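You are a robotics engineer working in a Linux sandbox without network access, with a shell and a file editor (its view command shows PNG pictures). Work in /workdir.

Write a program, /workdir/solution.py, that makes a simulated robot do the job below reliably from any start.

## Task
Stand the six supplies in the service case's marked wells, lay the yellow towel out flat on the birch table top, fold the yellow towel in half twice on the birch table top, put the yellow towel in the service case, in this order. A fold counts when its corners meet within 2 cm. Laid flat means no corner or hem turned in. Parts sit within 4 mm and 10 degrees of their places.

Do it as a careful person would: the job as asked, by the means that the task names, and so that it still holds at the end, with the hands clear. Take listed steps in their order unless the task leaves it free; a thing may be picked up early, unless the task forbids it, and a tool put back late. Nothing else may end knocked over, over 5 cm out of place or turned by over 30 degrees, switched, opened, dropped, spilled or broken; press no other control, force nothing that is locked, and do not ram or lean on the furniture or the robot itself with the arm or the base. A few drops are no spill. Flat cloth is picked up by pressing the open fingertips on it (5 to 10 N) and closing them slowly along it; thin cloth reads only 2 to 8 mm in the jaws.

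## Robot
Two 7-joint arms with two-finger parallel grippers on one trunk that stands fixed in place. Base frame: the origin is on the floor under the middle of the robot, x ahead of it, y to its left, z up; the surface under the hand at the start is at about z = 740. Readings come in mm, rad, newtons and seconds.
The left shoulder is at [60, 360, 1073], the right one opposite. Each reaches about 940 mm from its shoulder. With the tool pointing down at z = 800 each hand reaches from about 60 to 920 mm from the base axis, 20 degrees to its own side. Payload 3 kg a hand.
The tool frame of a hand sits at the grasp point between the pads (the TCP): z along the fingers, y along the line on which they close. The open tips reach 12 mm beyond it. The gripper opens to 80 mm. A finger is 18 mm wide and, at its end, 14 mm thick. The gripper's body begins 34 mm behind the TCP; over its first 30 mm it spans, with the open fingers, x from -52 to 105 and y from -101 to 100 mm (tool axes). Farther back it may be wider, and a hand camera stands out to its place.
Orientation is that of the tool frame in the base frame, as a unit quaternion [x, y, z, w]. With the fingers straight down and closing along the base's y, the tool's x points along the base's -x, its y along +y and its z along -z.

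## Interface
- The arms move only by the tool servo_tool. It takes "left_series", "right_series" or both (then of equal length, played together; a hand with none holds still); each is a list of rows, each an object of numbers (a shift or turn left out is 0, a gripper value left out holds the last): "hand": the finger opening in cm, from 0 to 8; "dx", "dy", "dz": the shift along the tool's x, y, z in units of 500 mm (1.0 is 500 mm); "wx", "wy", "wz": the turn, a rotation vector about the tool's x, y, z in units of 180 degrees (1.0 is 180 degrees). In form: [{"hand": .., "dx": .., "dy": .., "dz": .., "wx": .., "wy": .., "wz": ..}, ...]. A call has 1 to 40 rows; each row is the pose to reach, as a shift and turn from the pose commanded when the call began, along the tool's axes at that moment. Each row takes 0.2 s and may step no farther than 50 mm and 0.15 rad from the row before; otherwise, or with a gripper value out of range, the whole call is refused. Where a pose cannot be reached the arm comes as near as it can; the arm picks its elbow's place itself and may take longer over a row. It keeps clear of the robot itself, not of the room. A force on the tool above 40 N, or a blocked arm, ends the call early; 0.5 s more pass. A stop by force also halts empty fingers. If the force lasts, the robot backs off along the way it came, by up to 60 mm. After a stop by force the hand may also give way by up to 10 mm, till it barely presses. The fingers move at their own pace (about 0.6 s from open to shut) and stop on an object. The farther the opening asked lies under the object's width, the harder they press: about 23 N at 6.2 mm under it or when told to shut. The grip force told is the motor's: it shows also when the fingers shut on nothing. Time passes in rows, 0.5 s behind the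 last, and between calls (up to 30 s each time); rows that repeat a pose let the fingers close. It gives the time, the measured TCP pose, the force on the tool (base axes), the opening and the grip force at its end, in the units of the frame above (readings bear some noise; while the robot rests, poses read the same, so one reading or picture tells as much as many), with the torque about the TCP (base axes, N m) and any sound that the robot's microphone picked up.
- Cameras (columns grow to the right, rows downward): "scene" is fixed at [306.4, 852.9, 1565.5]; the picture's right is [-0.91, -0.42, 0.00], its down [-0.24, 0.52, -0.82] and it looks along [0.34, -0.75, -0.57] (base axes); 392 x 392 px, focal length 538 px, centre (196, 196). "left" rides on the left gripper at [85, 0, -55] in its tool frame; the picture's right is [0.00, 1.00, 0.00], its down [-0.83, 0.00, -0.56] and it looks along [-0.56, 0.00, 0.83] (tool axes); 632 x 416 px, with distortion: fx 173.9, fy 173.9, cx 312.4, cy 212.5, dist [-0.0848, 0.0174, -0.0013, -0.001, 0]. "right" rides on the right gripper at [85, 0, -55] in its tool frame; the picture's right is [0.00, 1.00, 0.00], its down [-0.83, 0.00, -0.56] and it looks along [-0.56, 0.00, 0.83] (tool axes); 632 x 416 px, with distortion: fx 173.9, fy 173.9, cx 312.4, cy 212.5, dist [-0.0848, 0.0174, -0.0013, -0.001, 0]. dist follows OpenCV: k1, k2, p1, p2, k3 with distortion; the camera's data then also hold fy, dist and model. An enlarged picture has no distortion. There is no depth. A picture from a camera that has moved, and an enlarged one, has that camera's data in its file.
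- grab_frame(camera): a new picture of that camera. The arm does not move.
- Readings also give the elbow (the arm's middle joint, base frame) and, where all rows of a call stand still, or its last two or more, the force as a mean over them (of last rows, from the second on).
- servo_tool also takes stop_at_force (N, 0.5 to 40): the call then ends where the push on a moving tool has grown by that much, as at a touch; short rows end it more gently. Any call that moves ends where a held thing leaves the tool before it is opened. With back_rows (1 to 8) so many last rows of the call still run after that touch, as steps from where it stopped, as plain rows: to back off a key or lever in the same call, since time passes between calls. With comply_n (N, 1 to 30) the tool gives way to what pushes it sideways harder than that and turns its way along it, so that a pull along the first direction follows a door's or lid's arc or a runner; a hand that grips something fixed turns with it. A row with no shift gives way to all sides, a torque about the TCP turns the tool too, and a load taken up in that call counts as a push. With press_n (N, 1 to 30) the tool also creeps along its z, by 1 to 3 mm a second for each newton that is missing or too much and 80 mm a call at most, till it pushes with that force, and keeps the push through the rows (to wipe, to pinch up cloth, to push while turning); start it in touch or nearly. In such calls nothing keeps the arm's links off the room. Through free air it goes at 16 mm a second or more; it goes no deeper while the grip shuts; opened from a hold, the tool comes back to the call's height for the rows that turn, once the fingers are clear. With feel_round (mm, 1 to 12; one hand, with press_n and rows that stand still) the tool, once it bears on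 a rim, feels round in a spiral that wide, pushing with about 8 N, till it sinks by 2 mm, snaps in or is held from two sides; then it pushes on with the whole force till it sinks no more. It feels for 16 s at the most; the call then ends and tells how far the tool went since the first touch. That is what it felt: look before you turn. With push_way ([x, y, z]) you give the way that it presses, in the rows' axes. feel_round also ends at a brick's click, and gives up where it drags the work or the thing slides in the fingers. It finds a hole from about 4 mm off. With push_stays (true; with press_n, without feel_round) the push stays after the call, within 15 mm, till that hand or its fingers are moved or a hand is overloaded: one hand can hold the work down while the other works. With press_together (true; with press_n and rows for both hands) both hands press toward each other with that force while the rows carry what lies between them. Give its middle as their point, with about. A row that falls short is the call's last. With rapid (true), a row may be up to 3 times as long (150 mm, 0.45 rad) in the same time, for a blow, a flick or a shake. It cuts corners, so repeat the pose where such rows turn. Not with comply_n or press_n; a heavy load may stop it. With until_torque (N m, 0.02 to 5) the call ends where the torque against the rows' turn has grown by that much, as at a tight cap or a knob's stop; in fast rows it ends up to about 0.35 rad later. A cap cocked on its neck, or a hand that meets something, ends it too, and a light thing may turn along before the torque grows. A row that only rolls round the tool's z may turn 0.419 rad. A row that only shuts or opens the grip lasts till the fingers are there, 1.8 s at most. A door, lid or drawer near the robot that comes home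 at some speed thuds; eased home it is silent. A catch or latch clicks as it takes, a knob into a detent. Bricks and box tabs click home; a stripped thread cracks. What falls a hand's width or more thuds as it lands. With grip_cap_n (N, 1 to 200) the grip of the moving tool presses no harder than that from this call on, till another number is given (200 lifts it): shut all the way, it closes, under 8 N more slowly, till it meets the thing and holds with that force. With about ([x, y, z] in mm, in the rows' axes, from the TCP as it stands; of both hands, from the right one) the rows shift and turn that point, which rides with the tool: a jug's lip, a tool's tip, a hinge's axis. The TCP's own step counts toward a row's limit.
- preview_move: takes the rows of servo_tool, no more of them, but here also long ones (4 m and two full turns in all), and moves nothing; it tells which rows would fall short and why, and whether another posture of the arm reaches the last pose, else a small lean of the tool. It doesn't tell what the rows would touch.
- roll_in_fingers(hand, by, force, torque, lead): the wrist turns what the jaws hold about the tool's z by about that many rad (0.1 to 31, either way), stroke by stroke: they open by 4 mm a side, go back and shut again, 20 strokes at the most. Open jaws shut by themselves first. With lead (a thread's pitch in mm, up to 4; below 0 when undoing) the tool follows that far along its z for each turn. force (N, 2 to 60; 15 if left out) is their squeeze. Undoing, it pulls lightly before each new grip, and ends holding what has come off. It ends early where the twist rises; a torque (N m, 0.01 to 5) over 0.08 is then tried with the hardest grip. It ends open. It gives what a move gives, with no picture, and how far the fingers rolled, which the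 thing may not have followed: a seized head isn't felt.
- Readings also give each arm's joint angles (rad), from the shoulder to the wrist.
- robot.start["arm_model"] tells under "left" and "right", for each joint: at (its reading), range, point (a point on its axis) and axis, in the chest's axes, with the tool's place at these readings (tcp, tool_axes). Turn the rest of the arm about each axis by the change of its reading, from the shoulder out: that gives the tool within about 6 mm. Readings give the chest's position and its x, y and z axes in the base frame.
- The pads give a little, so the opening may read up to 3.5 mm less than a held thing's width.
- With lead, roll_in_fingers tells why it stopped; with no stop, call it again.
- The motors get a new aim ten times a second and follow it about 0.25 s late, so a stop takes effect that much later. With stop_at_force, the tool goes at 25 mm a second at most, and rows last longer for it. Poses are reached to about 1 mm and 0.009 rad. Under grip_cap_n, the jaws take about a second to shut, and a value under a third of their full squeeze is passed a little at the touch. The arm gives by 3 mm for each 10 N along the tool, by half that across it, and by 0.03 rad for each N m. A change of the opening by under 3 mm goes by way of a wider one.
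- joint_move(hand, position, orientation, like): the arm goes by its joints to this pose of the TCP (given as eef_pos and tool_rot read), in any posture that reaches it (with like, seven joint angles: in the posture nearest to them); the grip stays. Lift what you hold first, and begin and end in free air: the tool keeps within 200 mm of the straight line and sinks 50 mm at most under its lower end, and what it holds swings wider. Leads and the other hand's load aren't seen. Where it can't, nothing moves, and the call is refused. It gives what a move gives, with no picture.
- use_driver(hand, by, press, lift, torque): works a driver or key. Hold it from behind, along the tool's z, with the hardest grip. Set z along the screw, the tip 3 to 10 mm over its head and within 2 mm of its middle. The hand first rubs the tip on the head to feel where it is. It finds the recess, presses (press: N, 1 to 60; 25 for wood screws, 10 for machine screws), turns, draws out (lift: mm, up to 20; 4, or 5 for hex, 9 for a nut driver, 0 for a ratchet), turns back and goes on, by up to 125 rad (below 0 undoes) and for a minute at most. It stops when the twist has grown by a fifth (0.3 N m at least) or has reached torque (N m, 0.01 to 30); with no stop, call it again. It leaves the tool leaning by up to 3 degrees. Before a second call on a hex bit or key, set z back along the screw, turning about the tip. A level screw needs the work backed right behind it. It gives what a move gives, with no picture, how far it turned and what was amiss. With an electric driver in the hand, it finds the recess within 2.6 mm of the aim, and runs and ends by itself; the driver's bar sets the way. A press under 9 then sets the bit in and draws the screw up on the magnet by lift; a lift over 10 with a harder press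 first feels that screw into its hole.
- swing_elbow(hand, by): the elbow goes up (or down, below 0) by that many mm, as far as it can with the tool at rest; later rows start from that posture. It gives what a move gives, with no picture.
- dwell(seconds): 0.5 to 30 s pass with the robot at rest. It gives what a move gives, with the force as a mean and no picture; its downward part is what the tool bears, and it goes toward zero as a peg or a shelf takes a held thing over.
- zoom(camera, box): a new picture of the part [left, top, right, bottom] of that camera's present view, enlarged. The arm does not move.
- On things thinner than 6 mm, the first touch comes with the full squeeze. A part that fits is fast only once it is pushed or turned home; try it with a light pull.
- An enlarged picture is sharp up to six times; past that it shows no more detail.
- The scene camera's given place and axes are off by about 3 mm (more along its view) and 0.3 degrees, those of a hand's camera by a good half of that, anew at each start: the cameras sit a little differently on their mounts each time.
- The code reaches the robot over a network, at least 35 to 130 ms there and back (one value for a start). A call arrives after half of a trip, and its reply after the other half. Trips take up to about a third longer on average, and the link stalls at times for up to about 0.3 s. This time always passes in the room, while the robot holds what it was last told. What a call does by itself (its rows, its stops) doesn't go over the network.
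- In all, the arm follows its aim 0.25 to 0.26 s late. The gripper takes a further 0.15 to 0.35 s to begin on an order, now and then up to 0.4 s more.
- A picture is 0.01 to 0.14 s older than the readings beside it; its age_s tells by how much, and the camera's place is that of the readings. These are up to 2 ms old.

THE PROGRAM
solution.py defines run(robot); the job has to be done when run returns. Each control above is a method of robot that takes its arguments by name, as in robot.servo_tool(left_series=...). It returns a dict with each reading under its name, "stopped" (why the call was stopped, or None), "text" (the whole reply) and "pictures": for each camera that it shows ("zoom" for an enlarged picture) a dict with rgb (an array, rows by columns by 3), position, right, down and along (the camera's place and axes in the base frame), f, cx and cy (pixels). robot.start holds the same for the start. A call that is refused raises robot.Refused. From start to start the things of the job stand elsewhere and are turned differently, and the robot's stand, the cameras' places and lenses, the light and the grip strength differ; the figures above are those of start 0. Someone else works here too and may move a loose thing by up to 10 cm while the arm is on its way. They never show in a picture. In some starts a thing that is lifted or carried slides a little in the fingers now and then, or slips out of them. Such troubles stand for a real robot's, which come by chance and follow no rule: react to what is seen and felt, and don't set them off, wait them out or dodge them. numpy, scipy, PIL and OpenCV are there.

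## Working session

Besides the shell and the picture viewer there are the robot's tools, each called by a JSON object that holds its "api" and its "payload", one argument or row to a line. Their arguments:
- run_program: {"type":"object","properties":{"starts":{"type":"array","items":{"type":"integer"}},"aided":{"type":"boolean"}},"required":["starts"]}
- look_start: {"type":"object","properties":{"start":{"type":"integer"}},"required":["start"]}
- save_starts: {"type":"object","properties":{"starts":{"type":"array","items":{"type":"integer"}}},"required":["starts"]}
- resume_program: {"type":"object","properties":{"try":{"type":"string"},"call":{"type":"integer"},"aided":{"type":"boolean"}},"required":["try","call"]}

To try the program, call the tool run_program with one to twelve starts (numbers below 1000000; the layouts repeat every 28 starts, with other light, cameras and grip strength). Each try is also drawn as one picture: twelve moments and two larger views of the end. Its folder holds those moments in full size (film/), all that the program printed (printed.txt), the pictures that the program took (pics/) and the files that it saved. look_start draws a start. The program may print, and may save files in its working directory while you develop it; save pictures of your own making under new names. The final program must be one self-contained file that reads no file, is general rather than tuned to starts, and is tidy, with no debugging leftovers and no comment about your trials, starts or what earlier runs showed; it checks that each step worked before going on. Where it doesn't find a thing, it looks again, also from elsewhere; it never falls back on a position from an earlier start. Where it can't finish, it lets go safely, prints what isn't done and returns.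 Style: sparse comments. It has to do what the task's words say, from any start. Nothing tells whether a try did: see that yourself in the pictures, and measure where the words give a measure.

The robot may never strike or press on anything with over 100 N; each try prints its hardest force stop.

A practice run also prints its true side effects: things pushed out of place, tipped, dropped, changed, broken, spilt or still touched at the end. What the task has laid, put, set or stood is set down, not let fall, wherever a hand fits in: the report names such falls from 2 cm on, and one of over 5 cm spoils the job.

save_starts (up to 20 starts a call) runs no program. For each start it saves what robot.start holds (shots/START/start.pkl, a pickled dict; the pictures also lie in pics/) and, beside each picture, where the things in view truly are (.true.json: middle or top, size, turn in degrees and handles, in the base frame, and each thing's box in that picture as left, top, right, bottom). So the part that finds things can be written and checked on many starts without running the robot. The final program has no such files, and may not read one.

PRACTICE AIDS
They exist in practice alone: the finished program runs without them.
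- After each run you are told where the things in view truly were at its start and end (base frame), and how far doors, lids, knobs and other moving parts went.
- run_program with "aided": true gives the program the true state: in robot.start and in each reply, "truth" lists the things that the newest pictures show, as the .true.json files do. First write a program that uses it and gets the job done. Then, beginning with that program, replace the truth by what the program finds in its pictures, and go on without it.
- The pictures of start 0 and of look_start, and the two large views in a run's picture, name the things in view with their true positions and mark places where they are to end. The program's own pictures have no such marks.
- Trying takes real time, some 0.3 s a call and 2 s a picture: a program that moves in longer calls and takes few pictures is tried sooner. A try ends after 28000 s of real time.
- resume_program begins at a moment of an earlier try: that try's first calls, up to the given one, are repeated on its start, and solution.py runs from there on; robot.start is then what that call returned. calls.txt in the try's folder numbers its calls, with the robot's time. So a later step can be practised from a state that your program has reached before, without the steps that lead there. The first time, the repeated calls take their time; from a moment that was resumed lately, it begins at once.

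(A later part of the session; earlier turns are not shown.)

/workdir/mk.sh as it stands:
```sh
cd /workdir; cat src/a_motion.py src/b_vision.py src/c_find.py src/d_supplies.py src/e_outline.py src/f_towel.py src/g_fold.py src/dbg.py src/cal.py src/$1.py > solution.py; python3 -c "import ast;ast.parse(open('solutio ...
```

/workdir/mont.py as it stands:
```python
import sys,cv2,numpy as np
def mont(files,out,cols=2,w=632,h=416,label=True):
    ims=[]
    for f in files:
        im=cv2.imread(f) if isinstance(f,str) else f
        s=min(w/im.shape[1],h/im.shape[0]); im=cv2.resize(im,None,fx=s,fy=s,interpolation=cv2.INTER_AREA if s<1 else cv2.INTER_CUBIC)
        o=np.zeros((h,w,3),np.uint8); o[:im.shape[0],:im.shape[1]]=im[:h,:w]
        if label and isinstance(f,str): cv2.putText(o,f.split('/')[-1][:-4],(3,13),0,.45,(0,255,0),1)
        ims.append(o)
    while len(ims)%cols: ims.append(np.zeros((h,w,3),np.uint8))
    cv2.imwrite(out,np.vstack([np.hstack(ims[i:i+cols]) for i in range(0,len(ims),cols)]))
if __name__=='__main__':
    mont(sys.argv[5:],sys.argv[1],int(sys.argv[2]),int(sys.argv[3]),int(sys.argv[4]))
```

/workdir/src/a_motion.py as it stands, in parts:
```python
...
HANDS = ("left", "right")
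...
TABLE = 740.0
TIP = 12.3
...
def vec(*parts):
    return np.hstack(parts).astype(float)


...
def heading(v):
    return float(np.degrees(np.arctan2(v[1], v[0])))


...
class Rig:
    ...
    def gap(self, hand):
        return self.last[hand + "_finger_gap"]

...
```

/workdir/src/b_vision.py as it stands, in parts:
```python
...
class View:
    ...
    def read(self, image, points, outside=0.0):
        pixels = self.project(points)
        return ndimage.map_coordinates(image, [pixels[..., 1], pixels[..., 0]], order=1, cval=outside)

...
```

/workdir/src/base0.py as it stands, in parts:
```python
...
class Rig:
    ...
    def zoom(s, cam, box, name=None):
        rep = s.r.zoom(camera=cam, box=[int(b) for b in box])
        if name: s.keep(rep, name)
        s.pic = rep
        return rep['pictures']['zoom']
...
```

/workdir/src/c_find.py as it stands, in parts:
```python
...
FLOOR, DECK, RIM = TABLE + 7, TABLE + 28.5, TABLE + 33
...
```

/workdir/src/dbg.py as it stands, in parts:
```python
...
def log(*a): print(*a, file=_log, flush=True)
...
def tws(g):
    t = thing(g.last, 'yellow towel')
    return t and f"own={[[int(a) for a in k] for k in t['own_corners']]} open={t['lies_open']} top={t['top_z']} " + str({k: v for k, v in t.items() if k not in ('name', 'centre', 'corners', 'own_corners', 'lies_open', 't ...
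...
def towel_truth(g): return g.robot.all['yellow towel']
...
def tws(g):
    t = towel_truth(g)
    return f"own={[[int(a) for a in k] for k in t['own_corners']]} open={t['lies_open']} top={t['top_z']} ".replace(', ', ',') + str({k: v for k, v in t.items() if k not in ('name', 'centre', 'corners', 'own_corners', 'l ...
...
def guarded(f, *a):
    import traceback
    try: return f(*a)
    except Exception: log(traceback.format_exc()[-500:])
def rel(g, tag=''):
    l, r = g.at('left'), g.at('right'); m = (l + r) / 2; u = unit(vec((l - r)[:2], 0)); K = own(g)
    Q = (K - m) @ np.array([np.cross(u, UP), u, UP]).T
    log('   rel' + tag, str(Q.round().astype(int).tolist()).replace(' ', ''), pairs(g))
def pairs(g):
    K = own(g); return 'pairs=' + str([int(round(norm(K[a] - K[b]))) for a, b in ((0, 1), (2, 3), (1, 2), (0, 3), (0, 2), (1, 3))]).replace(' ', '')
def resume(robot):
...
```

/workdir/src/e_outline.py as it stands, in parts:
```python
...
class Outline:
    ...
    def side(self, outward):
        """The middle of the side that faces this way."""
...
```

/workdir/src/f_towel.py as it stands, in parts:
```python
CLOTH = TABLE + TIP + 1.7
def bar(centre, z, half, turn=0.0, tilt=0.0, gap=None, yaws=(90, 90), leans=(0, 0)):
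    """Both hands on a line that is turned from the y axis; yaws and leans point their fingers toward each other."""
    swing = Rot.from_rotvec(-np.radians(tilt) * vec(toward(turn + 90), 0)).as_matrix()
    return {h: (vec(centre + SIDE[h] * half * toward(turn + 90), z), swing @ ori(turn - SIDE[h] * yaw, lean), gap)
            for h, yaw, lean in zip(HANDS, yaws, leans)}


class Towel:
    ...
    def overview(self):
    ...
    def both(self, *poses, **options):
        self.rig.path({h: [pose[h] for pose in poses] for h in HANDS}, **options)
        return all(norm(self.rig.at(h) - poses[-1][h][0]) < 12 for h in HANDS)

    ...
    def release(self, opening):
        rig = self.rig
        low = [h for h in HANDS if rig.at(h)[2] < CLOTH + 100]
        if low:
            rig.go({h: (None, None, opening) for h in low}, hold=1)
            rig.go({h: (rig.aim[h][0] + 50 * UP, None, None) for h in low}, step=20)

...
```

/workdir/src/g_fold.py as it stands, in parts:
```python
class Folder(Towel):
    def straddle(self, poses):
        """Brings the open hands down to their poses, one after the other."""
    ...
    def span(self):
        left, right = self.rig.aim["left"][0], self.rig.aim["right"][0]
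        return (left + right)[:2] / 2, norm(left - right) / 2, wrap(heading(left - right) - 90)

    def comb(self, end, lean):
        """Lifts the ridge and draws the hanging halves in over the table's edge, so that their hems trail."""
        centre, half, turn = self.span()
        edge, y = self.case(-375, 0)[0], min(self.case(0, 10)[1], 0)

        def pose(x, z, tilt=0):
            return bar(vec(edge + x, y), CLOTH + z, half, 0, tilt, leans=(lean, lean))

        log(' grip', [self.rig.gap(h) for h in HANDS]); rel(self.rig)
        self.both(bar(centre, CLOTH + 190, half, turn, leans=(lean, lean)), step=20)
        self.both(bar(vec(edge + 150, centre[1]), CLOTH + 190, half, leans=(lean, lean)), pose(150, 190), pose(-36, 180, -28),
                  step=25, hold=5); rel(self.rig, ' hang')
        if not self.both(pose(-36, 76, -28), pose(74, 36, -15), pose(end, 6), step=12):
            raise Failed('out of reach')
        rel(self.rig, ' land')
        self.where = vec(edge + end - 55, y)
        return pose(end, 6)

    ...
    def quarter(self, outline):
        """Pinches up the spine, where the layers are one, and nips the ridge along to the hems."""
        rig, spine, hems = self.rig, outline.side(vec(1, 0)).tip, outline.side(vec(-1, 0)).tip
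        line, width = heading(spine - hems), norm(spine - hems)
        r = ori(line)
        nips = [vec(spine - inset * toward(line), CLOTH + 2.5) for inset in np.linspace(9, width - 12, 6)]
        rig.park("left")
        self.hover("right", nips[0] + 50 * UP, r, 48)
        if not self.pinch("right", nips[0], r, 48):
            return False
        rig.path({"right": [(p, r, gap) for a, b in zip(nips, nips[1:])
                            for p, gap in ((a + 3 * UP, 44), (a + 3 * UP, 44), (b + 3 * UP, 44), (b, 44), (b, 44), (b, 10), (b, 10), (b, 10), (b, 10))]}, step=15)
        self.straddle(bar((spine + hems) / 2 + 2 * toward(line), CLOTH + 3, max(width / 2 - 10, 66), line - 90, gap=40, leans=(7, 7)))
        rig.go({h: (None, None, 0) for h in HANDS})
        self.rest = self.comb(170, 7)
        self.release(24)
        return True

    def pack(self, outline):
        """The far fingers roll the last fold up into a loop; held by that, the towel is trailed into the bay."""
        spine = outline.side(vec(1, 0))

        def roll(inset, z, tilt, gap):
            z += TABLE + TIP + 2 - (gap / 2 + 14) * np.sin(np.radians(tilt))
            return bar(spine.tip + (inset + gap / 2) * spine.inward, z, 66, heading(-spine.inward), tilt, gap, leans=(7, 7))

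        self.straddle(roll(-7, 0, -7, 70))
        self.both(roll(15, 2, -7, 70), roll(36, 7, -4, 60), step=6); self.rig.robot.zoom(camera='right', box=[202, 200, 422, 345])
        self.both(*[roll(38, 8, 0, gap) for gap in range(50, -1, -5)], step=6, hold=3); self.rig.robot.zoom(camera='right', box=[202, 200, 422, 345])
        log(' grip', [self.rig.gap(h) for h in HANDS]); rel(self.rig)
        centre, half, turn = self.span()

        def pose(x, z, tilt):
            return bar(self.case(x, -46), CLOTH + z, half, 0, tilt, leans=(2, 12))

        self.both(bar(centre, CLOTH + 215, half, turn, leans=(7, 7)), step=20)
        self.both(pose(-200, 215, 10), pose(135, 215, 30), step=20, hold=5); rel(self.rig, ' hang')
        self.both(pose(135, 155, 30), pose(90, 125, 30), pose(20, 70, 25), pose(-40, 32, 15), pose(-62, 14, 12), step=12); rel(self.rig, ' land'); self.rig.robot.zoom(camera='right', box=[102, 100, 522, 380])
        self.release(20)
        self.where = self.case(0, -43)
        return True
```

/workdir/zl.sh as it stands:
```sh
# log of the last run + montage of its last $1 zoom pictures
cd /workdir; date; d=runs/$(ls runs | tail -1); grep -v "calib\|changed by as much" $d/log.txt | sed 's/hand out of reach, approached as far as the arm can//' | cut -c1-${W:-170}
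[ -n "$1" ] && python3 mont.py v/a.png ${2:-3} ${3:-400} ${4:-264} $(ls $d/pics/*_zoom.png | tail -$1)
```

```bash
cd /workdir && cat src/d_supplies.py
```

```text
Job = namedtuple("Job", "supply hand offset width pick put goal")


def hand_boxes(gap):
    """The hand as boxes in tool axes, for the half with y above zero."""
    g = gap / 2
    return np.array([[(-9.5, g, -6), (9.5, g + 14.5, TIP)], [(-10.5, g + 8, -15), (10.5, g + 21, -6)],
                     [(-11, g + 12, -34), (11, g + 26.5, -15)], [(-20, 0, -110), (20, 103, -34)],
                     [(-52, 0, -80), (-29, 17, -39)], [(66, 0, -80), (107, 16, -35)]])


def clearance(p, r, gap, points):
    local = (points[norm(points - p) < 170] - p) @ r
    local[:, 1] = abs(local[:, 1])
    boxes = hand_boxes(gap)[:, :, None]
    return norm(np.maximum(np.maximum(boxes[:, 0] - local, local - boxes[:, 1]), 0)).min(initial=50)


def supply_points(supply, foot, axis):
    circle = toward(np.arange(0, 360, 30)).T @ np.linalg.svd(axis[None])[2][1:]
    levels = [(supply.radius, z) for z in np.arange(supply.label + 5, 0, -9)]
    levels += [(supply.cap, supply.height), (supply.cap, supply.height - 9), (supply.cap / 3, supply.height)]
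    return foot + np.vstack([radius * circle + z * axis for radius, z in levels])


def bench_points(case):
    """Room to keep out of: the case, the parts beside its wells and the leaflet that leans behind the supplies."""
    x, y = grid(np.zeros(2), 400, 10).reshape(-1, 2).T
    z = np.select([x >= 245, (y >= 200) & (x > -70), (abs(x) <= 100) & (abs(y) <= 150)],
                  [TABLE + (x - 240) * 1.6, TABLE + np.where(x > 90, 64, 28), RIM])
    return np.c_[case(np.c_[x, y]), z][z > 0]


def first_choice(options):
    return max(options, key=lambda option: option[0], default=(None, None))


def merit(hand, p, r, gap, points):
    """Rates a pose by the room around the hand and the ease of the arm; None if it will not do."""
    if not (in_reach(hand, p, r) and in_reach(hand, vec(p[:2], CRUISE), r)):
        return None
    room = clearance(p, r, gap, points)
    strain = 0.1 * max(stretch(hand, p, r) - 685, 0) + 0.004 * abs(wrist_turn(hand, p, angles(r)[0]) + 30)
    return 20 + min(room, 10) - strain - 0.035 * abs(angles(r)[1]) if room > 1.5 else None


class Supplies:
    def __init__(self, rig, eyes):
        self.rig, self.eyes = rig, eyes
        self.case = None
        self.housed = set()
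        self.seen = {}

    def loose(self):
        return [s for s in SUPPLIES if s not in self.housed]

    def locate_case(self):
        """Finds the case; a supply that no view shows in its well counts as loose again."""
        spots = [(650, 190), (650, -50), (650, 420), (480, 190), (780, 190), (480, -100), (600, -350)]
        looks = [(vec(spot) - [40, 0], vec(spot), 185) for spot in spots]
        if self.case:
            looks = [(self.case(x, y), self.case(0, 100), 130) for x, y in ((-130, 100), (-60, -30), (-90, 200))] + looks
        sure, sightings = set(), 0
        for eye, spot, radius in looks:
            hand = "left" if spot[1] > -60 else "right"
            view = self.eyes.look_from(hand, vec(eye, TABLE + 175 + radius), 0, vec(spot, DECK), radius)
            case, agreed = find_case(view, self.housed)
            log('case', case and (case.origin.round(1), round(case.yaw, 2)), len(agreed))
            if case:
                self.case, sure, sightings = case, sure | set(agreed), sightings + 1
                if self.housed <= sure or sightings == 3:
                    break
        if not sightings:
            raise Failed("the service case was not found")
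        self.housed &= sure

    def survey(self, first=()):
        """Looks for the loose supplies, place by place, each place from two sides."""
        places = [self.case(p) for p in ((160, 40), (130, -210), (10, -20), (160, 190), (-20, -300), (-200, 100),
                                         (-200, -150), (0, 250), (-200, 350), (-200, -400), (160, -90))]
        best = {s: best_of([]) for s in self.loose()}
        for spot in list(first) + places:
            hand = "left" if spot[1] > -30 else "right"
            views = [self.eyes.look_from(hand, vec(spot + [-90, y], TABLE + 290), 0, vec(spot, TABLE + 30), 150)
                     for y in (70, -70)]
            for supply in best:
                for find, handicap in ((find_standing, 0), (find_fallen, 0.1)):
                    if best[supply].score < 0.55:
                        seen = find(views, supply)
                        log('  see', supply.name, find.__name__, round(seen.score, 2), seen.score > .3 and (self.rig.robot.err(supply, seen.foot + seen.axis * supply.height / 2), seen.foot[2].round(), seen.axis.round(2)))
                        if seen.score > best[supply].score + handicap:
                            best[supply] = seen
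            if all(seen.score >= 0.55 for seen in best.values()):
                break
        self.seen = {s: seen for s, seen in best.items() if seen.score > 0.38}

    def obstacles(self, but):
        return np.vstack([bench_points(self.case)]
                         + [supply_points(s, vec(self.case(s.well), FLOOR), UP) for s in self.housed]
                         + [supply_points(s, seen.foot, seen.axis) for s, seen in self.seen.items() if s != but])

    def free_spot(self):
        """A bare patch of table that both hands reach."""
        middle = vec(400, 0)
        view = self.eyes.look_from("left", vec(middle, TABLE + 330), 0, vec(middle, TABLE), 230)
        places = grid(middle, 240, 4)
        bare = ndimage.median_filter(view.read(view.bare(), lifted(places, TABLE)) > 0.5, 3)
        worth = np.minimum(4 * ndimage.distance_transform_edt(bare), 135) - 0.15 * norm(places - middle)
        return places.reshape(-1, 2)[worth.argmax()]

    def plan_upright(self, supply, goal):
        """The hand, lean and headings with the most room around the supply and around its goal."""
        def best_axes(hand, p, lean, gap):
            rated = ((merit(hand, p, r, gap, points), r) for r in (ori(yaw, lean) for yaw in range(-180, 180, 10)))
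            return first_choice(option for option in rated if option[0])

        points, options = self.obstacles(supply), []
        slim = supply.cap < supply.radius - 2
        width = supply.cap + (supply.cap if slim else supply.radius)
        depths = (supply.height - supply.neck - 15.5,) if slim else (12, 4)
        for hand, depth, lean in itertools.product(HANDS, depths, (0, 8, -8, 16, -16, 24, -24, -34)):
            offset = (supply.height - depth) * UP
            here, pick = best_axes(hand, self.seen[supply].foot + offset, lean, width + 14)
            there, put = best_axes(hand, goal + offset, lean, width + 8) if here else (None, None)
            if there:
                options.append((here + there + 0.25 * depth, Job(supply, hand, offset, width, pick, put, goal)))
        return first_choice(options)[1]

    def plan_raise(self, supply):
        """Takes a lying supply at a slant, so that a quarter turn of the hand stands it up on the spot."""
        (_, foot, axis), points, options = self.seen[supply], self.obstacles(supply), []
        pick, put = ori(heading(axis), -48), ori(heading(axis), 42)
        along = max(0.55 * supply.height, 33)
        offset = along * axis + (max(supply.radius + 2, 17) + TABLE - foot[2] - along * axis[2]) * UP
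        goal = vec((foot + offset)[:2], TABLE)
        for hand in HANDS:
            rates = [merit(hand, p, r, 2 * supply.radius + 14, points) for p, r in ((foot + offset, pick), (goal + along * UP, put))]
            sideways = abs(np.sin(np.radians(wrist_turn(hand, goal, heading(axis)))))
            if all(rates) and sideways > 0.8 and self.case.local(goal)[0] < -200:
                options.append((sideways, Job(supply, hand, offset, 2 * supply.radius, pick, put, goal)))
        return first_choice(options)[1]

    def plan_lay(self, supply, spot):
        """Takes a fallen supply from above and lays it where there is room to raise it."""
        (_, foot, axis), points, options = self.seen[supply], self.obstacles(supply), []
        holds = [(z, supply.radius) for z in np.linspace(9, supply.label, 4)] + [(supply.height - 7, supply.cap)]
        for hand, (along, radius), flip, lean, roll, way in itertools.product(
                HANDS, holds, (0, 180), (0, 15, -15, -30), (0, 20, -20), (90, -90)):
            offset = along * axis + max(2, 16 - supply.radius + abs(roll) * 0.4) * UP
            pick = ori(heading(axis) + flip, lean, roll)
            bearing = heading(spot - SHOULDER[hand][:2]) + way
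            put = ori(bearing + flip, lean)
            rate = merit(hand, foot + offset, pick, 2 * radius + 8, points)
            if rate and in_reach(hand, vec(spot, TABLE), put):
                goal = vec(spot - along * toward(bearing), TABLE + supply.radius)
                rate -= 0.05 * abs(along - 0.45 * supply.height) + 0.15 * abs(roll)
                options.append((rate, Job(supply, hand, offset, 2 * radius, pick, put, goal)))
        return first_choice(options)[1]

    def next_job(self):
        loose = [s for s in self.loose() if s in self.seen]
        for supply in sorted(loose, key=lambda s: self.seen[s].axis[2] > 0.9):
            if self.seen[supply].axis[2] > 0.9:
                job = self.plan_upright(supply, vec(self.case(supply.well), FLOOR))
                if not job and self.case.local(self.seen[supply].foot)[0] > -150:
                    job = self.plan_upright(supply, vec(self.free_spot(), TABLE))
            else:
                job = self.plan_raise(supply) or self.plan_lay(supply, self.free_spot())
            if job:
                return job
        return None

    def pick(self, job):
        """Grips the supply; False if it or its neighbours are no longer where they were seen."""
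        rig, supply, hand = self.rig, job.supply, job.hand
        _, foot, axis = self.seen[supply]
        middle, opening = foot + 0.6 * supply.height * axis, job.width + 14
        rig.park(OTHER[hand])
        rig.travel(hand, vec((foot + job.offset)[:2], CRUISE), job.pick, 80, grip_cap_n=200)
        view = self.eyes.look(hand, middle, 125)
        for other in self.seen:
            seen = find_standing([view], other)
            if other != supply and seen.score > 0.6 and self.seen[other].axis[2] > 0.9:
                self.seen[other] = seen
        room = [clearance(foot + job.offset, job.pick, gap, self.obstacles(supply)) for gap in (opening, opening - 6)]
        opening -= 6 * (room[0] < 1.5)
        if max(room) < 0.5 or slide_supply([(view, view.likeness(supply.tint))], supply, foot, axis, 6).score < 0.25:
            return False
        over = job.offset + (supply.height * axis[2] - job.offset[2] + 17 if axis[2] > 0.9 else 35) * UP
        rig.move(hand, foot + over + 18 * UP, job.pick, opening, step=25)
        view = self.eyes.look(hand, middle, 60)
        score, foot, _ = slide_supply([(view, view.likeness(supply.tint))], supply, foot, axis, 9)
        log(' hover', round(score, 2), rig.robot.err(supply, foot + axis * supply.height / 2))
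        if score < 0.3:
            return False
        rig.settle(hand, foot + over, job.pick)
        if rig.move(hand, foot + job.offset, job.pick, step=4, stop_at_force=5):
            if norm(rig.at(hand) - foot - job.offset) > 5:
                return False
        else:
            rig.settle(hand, foot + job.offset, job.pick)
        rig.move(hand, gap=0)
        log(' shut', brief(rig, hand), job.width); inhand(rig, hand, supply)
        if abs(rig.gap(hand) - job.width + 1) > 4:
            rig.move(hand, gap=opening)
            return False
        return True

    def holding(self, job):
        return self.rig.gap(job.hand) > 8

    def carry(self, job, grip):
        """Takes the supply over its goal, no higher than the things on the way require."""
        rig, hand, points = self.rig, job.hand, self.obstacles(job.supply)
        start = rig.at(hand)[2] + 25
        upright = self.seen[job.supply].axis[2] > 0.9
        for z in np.arange(max(start, DECK + 28 + grip[2]) if upright else CRUISE - 30, CRUISE + 20, 8):
            way = rig.arc(hand, job.goal + grip, job.put, height=z)
            poses = [blend(a, b, t) for a, b in zip(way, way[1:]) for t in np.linspace(0, 1, 12)]
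            tall = points[points[:, 2] > z - grip[2] - 18, :2]
            if all(clearance(p, r, job.width, points) > 14 and norm(tall - p[:2]).min(initial=99) > job.supply.radius + 18
                   for p, r in poses):
                break
        rig.move(hand, way[0][0], step=12)
        return self.holding(job) and not rig.path({hand: way}, step=30) and self.holding(job)

    def let_go(self, job):
        self.rig.move(job.hand, gap=job.width + 8)
        self.rig.shift(job.hand, 50 * UP, step=12)

    def set_down(self, job, grip):
        rig, hand, supply = self.rig, job.hand, job.supply
        axis = job.put @ job.pick.T @ self.seen[supply].axis
        rig.move(hand, job.goal + grip + (18 - supply.height * min(axis[2], 0)) * UP, job.put, step=20)
        rig.move(hand, job.goal + grip - 6 * UP, job.put, step=2, stop_at_force=3)
        held = self.holding(job)
        self.let_go(job)
        self.seen[supply] = Sighting(1.0, job.goal, UP if axis[2] > 0.9 else vec(unit(axis[:2]), 0))
        return held

    def insert(self, job, grip):
        rig, hand, well = self.rig, job.hand, job.goal[:2]
        found, score = find_ring(self.eyes.look(hand, vec(well, DECK), 55), job.supply, well, 6)
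        log(' ring', round(score, 2), (found - well).round(1), (found - job.supply.well - rig.robot.all['service case']['centre'][:2]).round(1))
        if score < 0.35:
            rig.travel(hand, vec(well + 20 * toward(angles(job.put)[0]), CRUISE), job.put)
            found, score = find_ring(self.eyes.look(hand, vec(well, DECK), 55), job.supply, well, 9)
            if score < 0.35:
                return False
        rig.path({hand: [(vec(found, rig.at(hand)[2]), job.put, None), (vec(found, DECK + 18) + grip, None, None)]}, step=20)
        rig.settle(hand, vec(found, DECK + 18) + grip, job.put); inhand(rig, hand, job.supply)
        seat, down = vec(found, FLOOR) + grip, (-UP @ job.put).tolist()
        for left, options in ((0, None), (2, {"press_n": 5}), (14, {"press_n": 7, "feel_round": 4})):
            if self.holding(job) and rig.at(hand)[2] - seat[2] > left:
                if options:
                    rig.move(hand, hold=4, push_way=down, **options)
                else:
                    rig.move(hand, seat - 2 * UP, job.put, step=2.5, stop_at_force=4)
                log(' down', options, round(rig.at(hand)[2] - seat[2], 1), brief(rig, hand)[:90])
        if not self.holding(job) or rig.at(hand)[2] - seat[2] > 14:
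            return False
        self.let_go(job)
        self.case = Frame(self.case.origin + found - well, self.case.yaw)
        self.housed.add(job.supply)
        del self.seen[job.supply]
        return True

    def do(self, job):
        grip = job.put @ job.pick.T @ job.offset
        if not self.pick(job):
            return False
        if self.carry(job, grip) and (self.insert if job.goal[2] == FLOOR else self.set_down)(job, grip):
            return True
        if self.holding(job) and self.rig.gap(job.hand) < job.width + 3:
            back = job._replace(put=job.pick, goal=self.seen[job.supply].foot)
            self.rig.travel(job.hand, vec((back.goal + job.offset)[:2], CRUISE), job.pick)
            self.set_down(back, job.offset)
        else:
            self.housed.add(job.supply)
            self.rig.wait(3)
        return False

    def stow(self):
        self.locate_case()
        self.survey()
        for _ in range(24):
            job = self.next_job()
            if job: log(job.supply.name, job.hand, job.offset.round(), angles(job.pick).round(), angles(job.put).round(), job.goal.round())
            if job and self.do(job):
                continue
            here = [self.rig.at(job.hand)[:2]] if job else []
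            waiting = self.loose()
            self.locate_case()
            if not self.loose() or not job and self.loose() == waiting:
                break
            self.survey(here)
        if self.loose():
            raise Failed("not in their wells: " + ", ".join(s.name for s in self.loose()))
```

```bash
cd /workdir && cat > src/e16.py <<'EOF'
def run(robot):
    robot, g, e, case = resume(robot)
    T = Folder(g, e, case)
    def z(): robot.zoom(camera='right', box=[222, 215, 402, 335])
    def go():
        T.where = vec(towel_truth(g)['centre'][:2])
        o = T.overview(); log(pairs(g))
        spine = o.side(vec(1, 0))
        def roll(inset, z, tilt, gap):
            z += TABLE + TIP + 2 - (gap / 2 + 14) * np.sin(np.radians(tilt))
            return bar(spine.tip + (inset + gap / 2) * spine.inward, z, 66, heading(-spine.inward), tilt, gap, leans=(7, 7))
        T.straddle(roll(-7, 0, -10, 70)); z()
        T.both(roll(4, 0, -10, 70), roll(9, 8, -10, 70), step=4); z()
        T.both(roll(16, 18, -10, 70), step=4); z()
        T.both(roll(28, 22, -10, 70), step=4); z(); log(tws(g))
        T.both(roll(40, 18, -5, 60), step=4); z(); log(tws(g))
        T.both(*[roll(42, 16, 0, gap) for gap in range(50, -1, -5)], step=6, hold=3); z()
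        log(' grip', [g.gap(h) for h in HANDS]); rel(g); log(tws(g))
    guarded(go)
EOF
sh mk.sh e16
```

```text
(no output)
```

{"api": "resume_program", "payload": {
  "try": "062_start4",
  "call": 146,
  "aided": true
}}

```text
start 4: the program ran to its end; ended at 368 s after 26 calls; force stops 0; side effects: call towel is still touched; picture: runs/065_start4/film.png
truly, at the start (base frame, mm): air duster can middle [796.0, -143.0, 789.0], turned 12.0 degrees; screen cleaner bottle middle [811.0, 134.0, 781.0], turned -53.0 degrees; foam swab tube middle [826.0, 222.0, 782.0], turned -25.0 degrees; thermal paste jar middle [760.0, 75.0, 763.0], turned -78.0 degrees; fan oil bottle middle [777.0, 15.0, 773.0], turned 127.0 degrees; solder coil tube middle [784.0, -43.0, 776.0], turned 68.0 degrees; yellow towel middle [615.0, -237.0, 760.0], its own corners [[726.0, -203.0, 745.0], [685.0, -253.0, 741.0], [579.0, -325.0, 741.0], [537.0, -125.0, 759.0]], 25% lying open; birch table top top [661.0, 15.0, 740.0], turned 90.0 degrees; service case top [621.0, 47.0, 747.0], turned 90.0 degrees; service case middle [621.0, 90.0, 756.0], turned -90.0 degrees; tube shield middle [739.0, 305.0, 771.0], turned -90.0 degrees; fuse cap middle [683.0, 305.0, 753.0], turned -90.0 degrees; amplifier knob middle [627.0, 305.0, 749.0], turned -110.0 degrees; amplifier knob middle [571.0, 305.0, 749.0], turned -65.0 degrees; tube shield middle [795.0, 305.0, 771.0], turned -90.0 degrees; amplifier knob middle [627.0, 365.0, 749.0], turned -30.0 degrees
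truly, at the end (base frame, mm): air duster can middle [796.0, -143.0, 789.0], turned 12.0 degrees; screen cleaner bottle middle [811.0, 134.0, 781.0], turned -53.0 degrees; foam swab tube middle [826.0, 222.0, 782.0], turned -25.0 degrees; thermal paste jar middle [760.0, 75.0, 763.0], turned -78.0 degrees; fan oil bottle middle [777.0, 15.0, 773.0], turned 127.0 degrees; solder coil tube middle [784.0, -43.0, 776.0], turned 68.0 degrees; yellow towel middle [378.0, -3.0, 746.0], its own corners [[303.0, -75.0, 747.0], [306.0, -74.0, 745.0], [308.0, -78.0, 741.0], [313.0, -75.0, 754.0]], 22% lying open; birch table top top [661.0, 15.0, 740.0], turned 90.0 degrees; service case top [621.0, 47.0, 747.0], turned 90.0 degrees; service case middle [621.0, 90.0, 756.0], turned -90.0 degrees; amplifier knob middle [571.0, 305.0, 749.0], turned -65.0 degrees; amplifier knob middle [627.0, 305.0, 749.0], turned -110.0 degrees; amplifier knob middle [571.0, 365.0, 749.0], turned -130.0 degrees; fuse cap middle [683.0, 305.0, 753.0], turned -90.0 degrees; amplifier knob middle [627.0, 365.0, 749.0], turned -30.0 degrees; tube shield middle [739.0, 305.0, 771.0], turned -90.0 degrees
```

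```bash
cd /workdir && sh zl.sh 6 3 440 293
```

```text
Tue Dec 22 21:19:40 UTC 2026
view[7] t=342.4 area=0.258 own=[[303,-76,746],[306,-74,745],[309,-79,741],[307,-73,755]] open=0.26 top=755.0 
pairs=[4,15,7,10,8,10]
own=[[303,-76,746],[306,-74,744],[309,-79,741],[306,-73,755]] open=0.22 top=778.0 
own=[[303,-76,746],[306,-74,744],[309,-79,741],[307,-73,755]] open=0.21 top=774.0 
 grip [3.6, 4.6]
   rel [[-121,-73,-24],[-118,-72,-26],[-116,-76,-30],[-111,-73,-17]] pairs=[4,14,6,12,8,11]
own=[[303,-75,747],[306,-74,745],[308,-78,741],[313,-75,754]] open=0.22 top=778.0 
```

View /workdir/v/a.png

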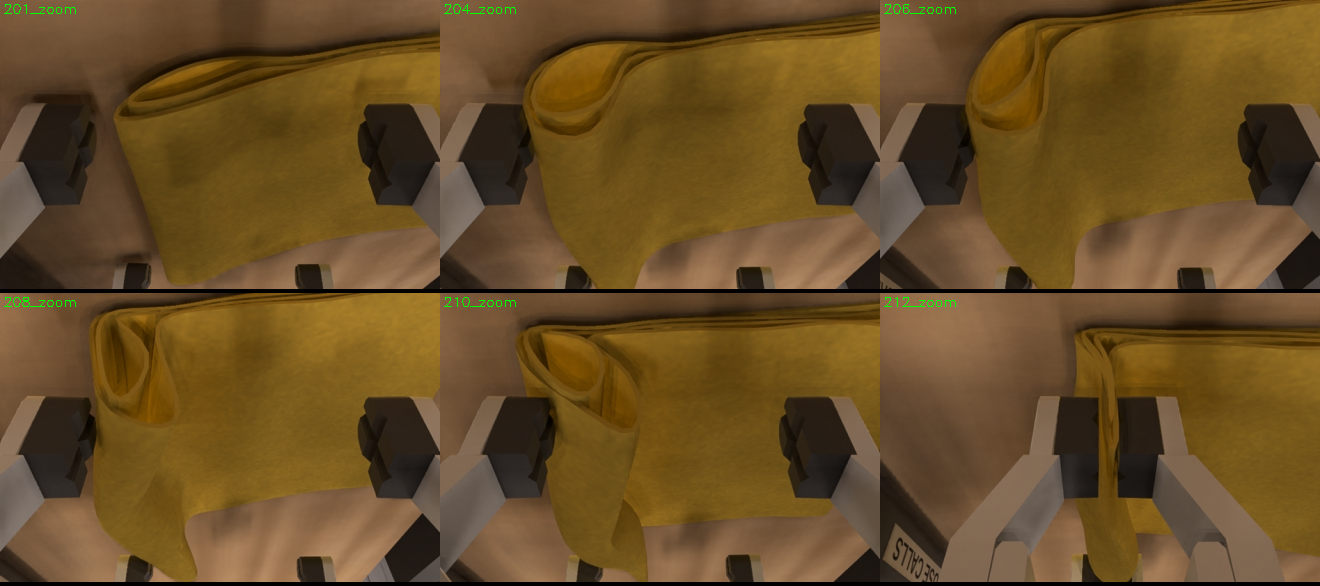

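```bash
cd /workdir && python3 - <<'EOF'
import re
s=open('src/g_fold.py').read()
a=s.index("        self.straddle(roll(-7, 0, -7, 70))"); b=s.index("        log(' grip', [self.rig.gap(h) for h in HANDS]); rel(self.rig)\n        centre, half, turn = self.span()\n\n        def pose(x, z, tilt):")
s=s[:a]+"""        self.straddle(roll(-7, 0, -10, 70))
        self.both(*[roll(inset, z, -10, 70) for inset, z in ((4, 0), (9, 8), (16, 18), (28, 22))], roll(40, 18, -5, 60),
                  *[roll(42, 16, 0, gap) for gap in range(50, -1, -5)], step=4, hold=3)
"""+s[b:]
open('src/g_fold.py','w').write(s)
EOF
sh mk.sh e12
```

```text
(no output)
```

{"api": "resume_program", "payload": {
  "try": "062_start4",
  "call": 146,
  "aided": true
}}

```text
start 4: the program ran to its end; ended at 392 s after 26 calls; force stops 0; side effects: none; picture: runs/066_start4/film.png
truly, at the start (base frame, mm): air duster can middle [796.0, -143.0, 789.0], turned 12.0 degrees; screen cleaner bottle middle [811.0, 134.0, 781.0], turned -53.0 degrees; foam swab tube middle [826.0, 222.0, 782.0], turned -25.0 degrees; thermal paste jar middle [760.0, 75.0, 763.0], turned -78.0 degrees; fan oil bottle middle [777.0, 15.0, 773.0], turned 127.0 degrees; solder coil tube middle [784.0, -43.0, 776.0], turned 68.0 degrees; yellow towel middle [615.0, -237.0, 760.0], its own corners [[726.0, -203.0, 745.0], [685.0, -253.0, 741.0], [579.0, -325.0, 741.0], [537.0, -125.0, 759.0]], 25% lying open; birch table top top [661.0, 15.0, 740.0], turned 90.0 degrees; service case top [621.0, 47.0, 747.0], turned 90.0 degrees; service case middle [621.0, 90.0, 756.0], turned -90.0 degrees; tube shield middle [739.0, 305.0, 771.0], turned -90.0 degrees; fuse cap middle [683.0, 305.0, 753.0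], turned -90.0 degrees; amplifier knob middle [627.0, 305.0, 749.0], turned -110.0 degrees; amplifier knob middle [571.0, 305.0, 749.0], turned -65.0 degrees; tube shield middle [795.0, 305.0, 771.0], turned -90.0 degrees; amplifier knob middle [627.0, 365.0, 749.0], turned -30.0 degrees
truly, at the end (base frame, mm): air duster can middle [796.0, -143.0, 789.0], turned 12.0 degrees; screen cleaner bottle middle [811.0, 134.0, 781.0], turned -53.0 degrees; foam swab tube middle [826.0, 222.0, 782.0], turned -25.0 degrees; thermal paste jar middle [760.0, 75.0, 763.0], turned -78.0 degrees; fan oil bottle middle [777.0, 15.0, 773.0], turned 127.0 degrees; solder coil tube middle [784.0, -43.0, 776.0], turned 68.0 degrees; yellow towel middle [616.0, 50.0, 752.0], its own corners [[701.0, -4.0, 749.0], [701.0, -20.0, 748.0], [711.0, -16.0, 759.0], [675.0, -20.0, 748.0]], 28% lying open; birch table top top [661.0, 15.0, 740.0], turned 90.0 degrees; service case top [621.0, 47.0, 747.0], turned 90.0 degrees; service case middle [621.0, 90.0, 756.0], turned -90.0 degrees; tube amplifier chassis middle [641.0, 565.0, 799.0], turned -90.0 degrees; amplifier knob middle [571.0, 365.0, 749.0], turned -130.0 degrees; service kit leaflet middle [959.0, 90.0, 873.0], turned -89.0 degrees; amplifier knob middle [627.0, 365.0, 749.0], turned -30.0 degrees; preamp tube middle [649.0, 777.0, 782.0], turned -10.0 degrees; amplifier knob middle [571.0, 305.0, 749.0], turned -65.0 degrees
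```

```bash
cd /workdir && sh zl.sh 3 3 440 293
```

```text
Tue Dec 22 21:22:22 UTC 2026
view[7] t=342.4 area=0.258 own=[[303,-76,746],[306,-74,745],[309,-79,741],[307,-73,755]] open=0.26 top=755.0 
 grip [6.1, 4.7]
   rel [[-120,-74,-24],[-117,-73,-26],[-115,-77,-30],[-112,-73,-17]] pairs=[4,14,6,11,8,10]
   rel hang [[14,-60,-158],[9,-72,-151],[33,-67,-158],[0,-69,-134]] pairs=[15,41,25,29,20,19]
   rel land [[140,-49,-22],[140,-66,-23],[150,-61,-12],[113,-65,-23]] pairs=[17,39,16,32,19,27]
view[26] t=391.4 area=0.285 own=[[701,-4,749],[701,-20,748],[711,-16,759],[675,-20,748]] open=0.28 top=767.0 
pairs=[16,38,15,31,19,26]
```

View /workdir/v/a.png

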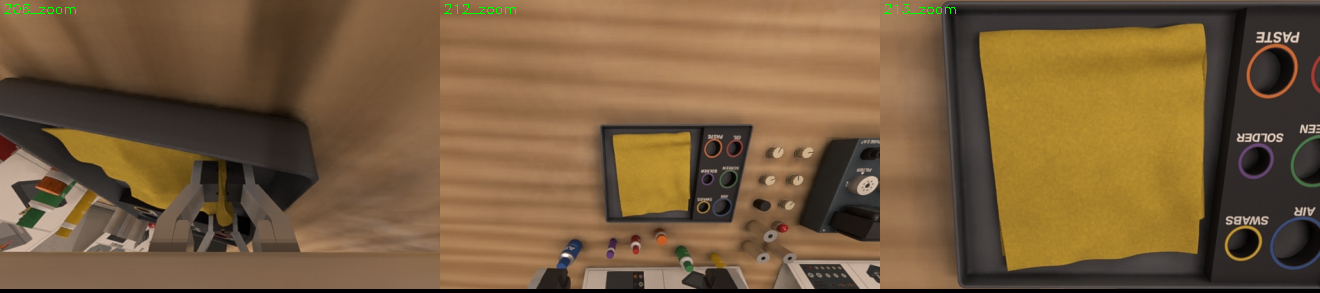

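```bash
cd /workdir && python3 - <<'EOF'
s=open('src/g_fold.py').read()
a=s.index("        self.rest = self.comb(170, 7)")
s=s[:a]+'''        self.trail(-97, -180, TABLE)
        return True

    def trail(self, wall, run, floor):
        """Lifts the folded towel and draws it over a wall of the case, toward the robot, till it lies."""
        centre, half, turn = self.span()

        def pose(x, z, tilt):
            return bar(self.case(wall + x, -46), CLOTH + z, half, 0, tilt, leans=(2, 12))

        log(' grip', [self.rig.gap(h) for h in HANDS]); rel(self.rig)
        self.both(bar(centre, CLOTH + 215, half, turn, leans=(7, 7)), step=20)
        self.both(pose(-200 - wall, 215, 10), pose(35, 215, 30), step=20, hold=5); rel(self.rig, ' hang')
        self.both(pose(35, 160, 30), pose(-10, 125, 30), pose(-80, 70, 25), pose(run + 22, floor - TABLE + 25, 15),
                  pose(run, floor - TABLE + 7, 12), step=12); rel(self.rig, ' land'); self.rig.robot.zoom(camera='right', box=[102, 100, 522, 380])
        self.release(20)
        self.where = self.case(wall + run + 50, -46)

    def pack(self, outline):
        """The near fingers push the last fold upright; held by that, the towel is trailed into the bay."""
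        spine = outline.side(vec(-1, 0))

        def roll(inset, z, tilt, gap):
            z += TABLE + TIP + 2 + (gap / 2 + 14) * np.sin(np.radians(tilt))
            return bar(spine.tip + (inset + gap / 2) * spine.inward, z, 66, heading(spine.inward), tilt, gap, leans=(7, 7))

        self.straddle(roll(-7, 0, 10, 70))
        self.both(*[roll(inset, z, 10, 70) for inset, z in ((4, 0), (9, 8), (16, 18), (28, 22))], roll(40, 18, 5, 60), step=4); self.rig.robot.zoom(camera='right', box=[222, 215, 402, 335])
        self.both(*[roll(42, 16, 0, gap) for gap in range(50, -1, -5)], step=4, hold=3); self.rig.robot.zoom(camera='right', box=[222, 215, 402, 335])
        self.trail(100, -162, FLOOR)
        return True

'''
open('src/g_fold.py','w').write(s)
EOF
sh mk.sh e12
```

```text
(no output)
```

{"api": "resume_program", "payload": {
  "try": "057_start4",
  "call": 116,
  "aided": true
}}

```text
start 4: the program ran to its end; ended at 396 s after 55 calls; force stops 0; side effects: none; picture: runs/067_start4/film.png
truly, at the start (base frame, mm): air duster can middle [796.0, -143.0, 789.0], turned 12.0 degrees; screen cleaner bottle middle [811.0, 134.0, 781.0], turned -53.0 degrees; foam swab tube middle [826.0, 222.0, 782.0], turned -25.0 degrees; thermal paste jar middle [760.0, 75.0, 763.0], turned -78.0 degrees; fan oil bottle middle [777.0, 15.0, 773.0], turned 127.0 degrees; solder coil tube middle [784.0, -43.0, 776.0], turned 68.0 degrees; yellow towel middle [615.0, -237.0, 760.0], its own corners [[726.0, -203.0, 745.0], [685.0, -253.0, 741.0], [579.0, -325.0, 741.0], [537.0, -125.0, 759.0]], 25% lying open; birch table top top [661.0, 15.0, 740.0], turned 90.0 degrees; service case top [621.0, 47.0, 747.0], turned 90.0 degrees; service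 case middle [621.0, 90.0, 756.0], turned -90.0 degrees; tube shield middle [739.0, 305.0, 771.0], turned -90.0 degrees; fuse cap middle [683.0, 305.0, 753.0], turned -90.0 degrees; amplifier knob middle [627.0, 305.0, 749.0], turned -110.0 degrees; amplifier knob middle [571.0, 305.0, 749.0], turned -65.0 degrees; tube shield middle [795.0, 305.0, 771.0], turned -90.0 degrees; amplifier knob middle [627.0, 365.0, 749.0], turned -30.0 degrees
truly, at the end (base frame, mm): air duster can middle [796.0, -143.0, 789.0], turned 12.0 degrees; screen cleaner bottle middle [811.0, 134.0, 781.0], turned -53.0 degrees; foam swab tube middle [826.0, 222.0, 782.0], turned -25.0 degrees; thermal paste jar middle [758.0, 78.0, 763.0], turned -76.0 degrees; fan oil bottle middle [777.0, 15.0, 773.0], turned 127.0 degrees; solder coil tube middle [784.0, -43.0, 776.0], turned 68.0 degrees; yellow towel middle [627.0, 36.0, 751.0], its own corners [[703.0, -38.0, 752.0], [703.0, -38.0, 754.0], [682.0, -51.0, 767.0], [690.0, -39.0, 748.0]], 28% lying open; birch table top top [661.0, 15.0, 740.0], turned 90.0 degrees; service case top [621.0, 47.0, 747.0], turned 90.0 degrees; service case middle [621.0, 90.0, 756.0], turned -90.0 degrees; tube amplifier chassis middle [641.0, 565.0, 799.0], turned -90.0 degrees; amplifier knob middle [571.0, 365.0, 749.0], turned -130.0 degrees; service kit leaflet middle [959.0, 90.0, 873.0], turned -89.0 degrees; amplifier knob middle [627.0, 365.0, 749.0], turned -30.0 degrees; tube shield middle [739.0, 305.0, 771.0], turned -90.0 degrees; preamp tube middle [649.0, 777.0, 782.0], turned -10.0 degrees
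```

```bash
cd /workdir && sh zl.sh 8 4 330 220
```

```text
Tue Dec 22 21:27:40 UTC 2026
view[7] t=267.1 area=0.499 own=[[301,162,741],[300,-152,741],[301,-160,749],[303,156,748]] open=0.5 top=751.0 
 pinch right [ 0. -0.  0.] [443.   2. 754.] 3.9
 grip [3.8, 6.2]
   rel [[-126,-64,-16],[125,-61,-16],[128,-63,-10],[-121,-62,-9]] pairs=[251,249,7,9,254,246]
   rel hang [[6,-63,-143],[9,-60,-138],[28,-62,-134],[-6,-60,-137]] pairs=[7,34,20,14,24,15]
   rel land [[128,-63,-17],[128,-61,-16],[129,-62,-5],[120,-63,-20]] pairs=[2,18,11,9,12,9]
view[32] t=341.4 area=0.261 own=[[472,-19,744],[472,-17,745],[473,-18,755],[464,-19,741]] open=0.26 top=755.0 
pairs=[2,17,10,9,11,9]
 grip [4.4, 6.6]
   rel [[114,-76,-29],[115,-73,-27],[116,-78,-19],[106,-75,-30]] pairs=[4,15,10,8,10,9]
   rel hang [[11,-86,-155],[12,-83,-151],[31,-103,-127],[-5,-76,-151]] pairs=[5,51,37,19,38,18]
   rel land [[144,-81,-17],[144,-82,-15],[121,-94,1],[131,-83,-21]] pairs=[2,27,30,14,32,14]
view[55] t=396.0 area=0.287 own=[[703,-38,752],[703,-38,754],[682,-51,767],[690,-39,748]] open=0.28 top=769.0 
pairs=[2,24,28,14,29,14]
```

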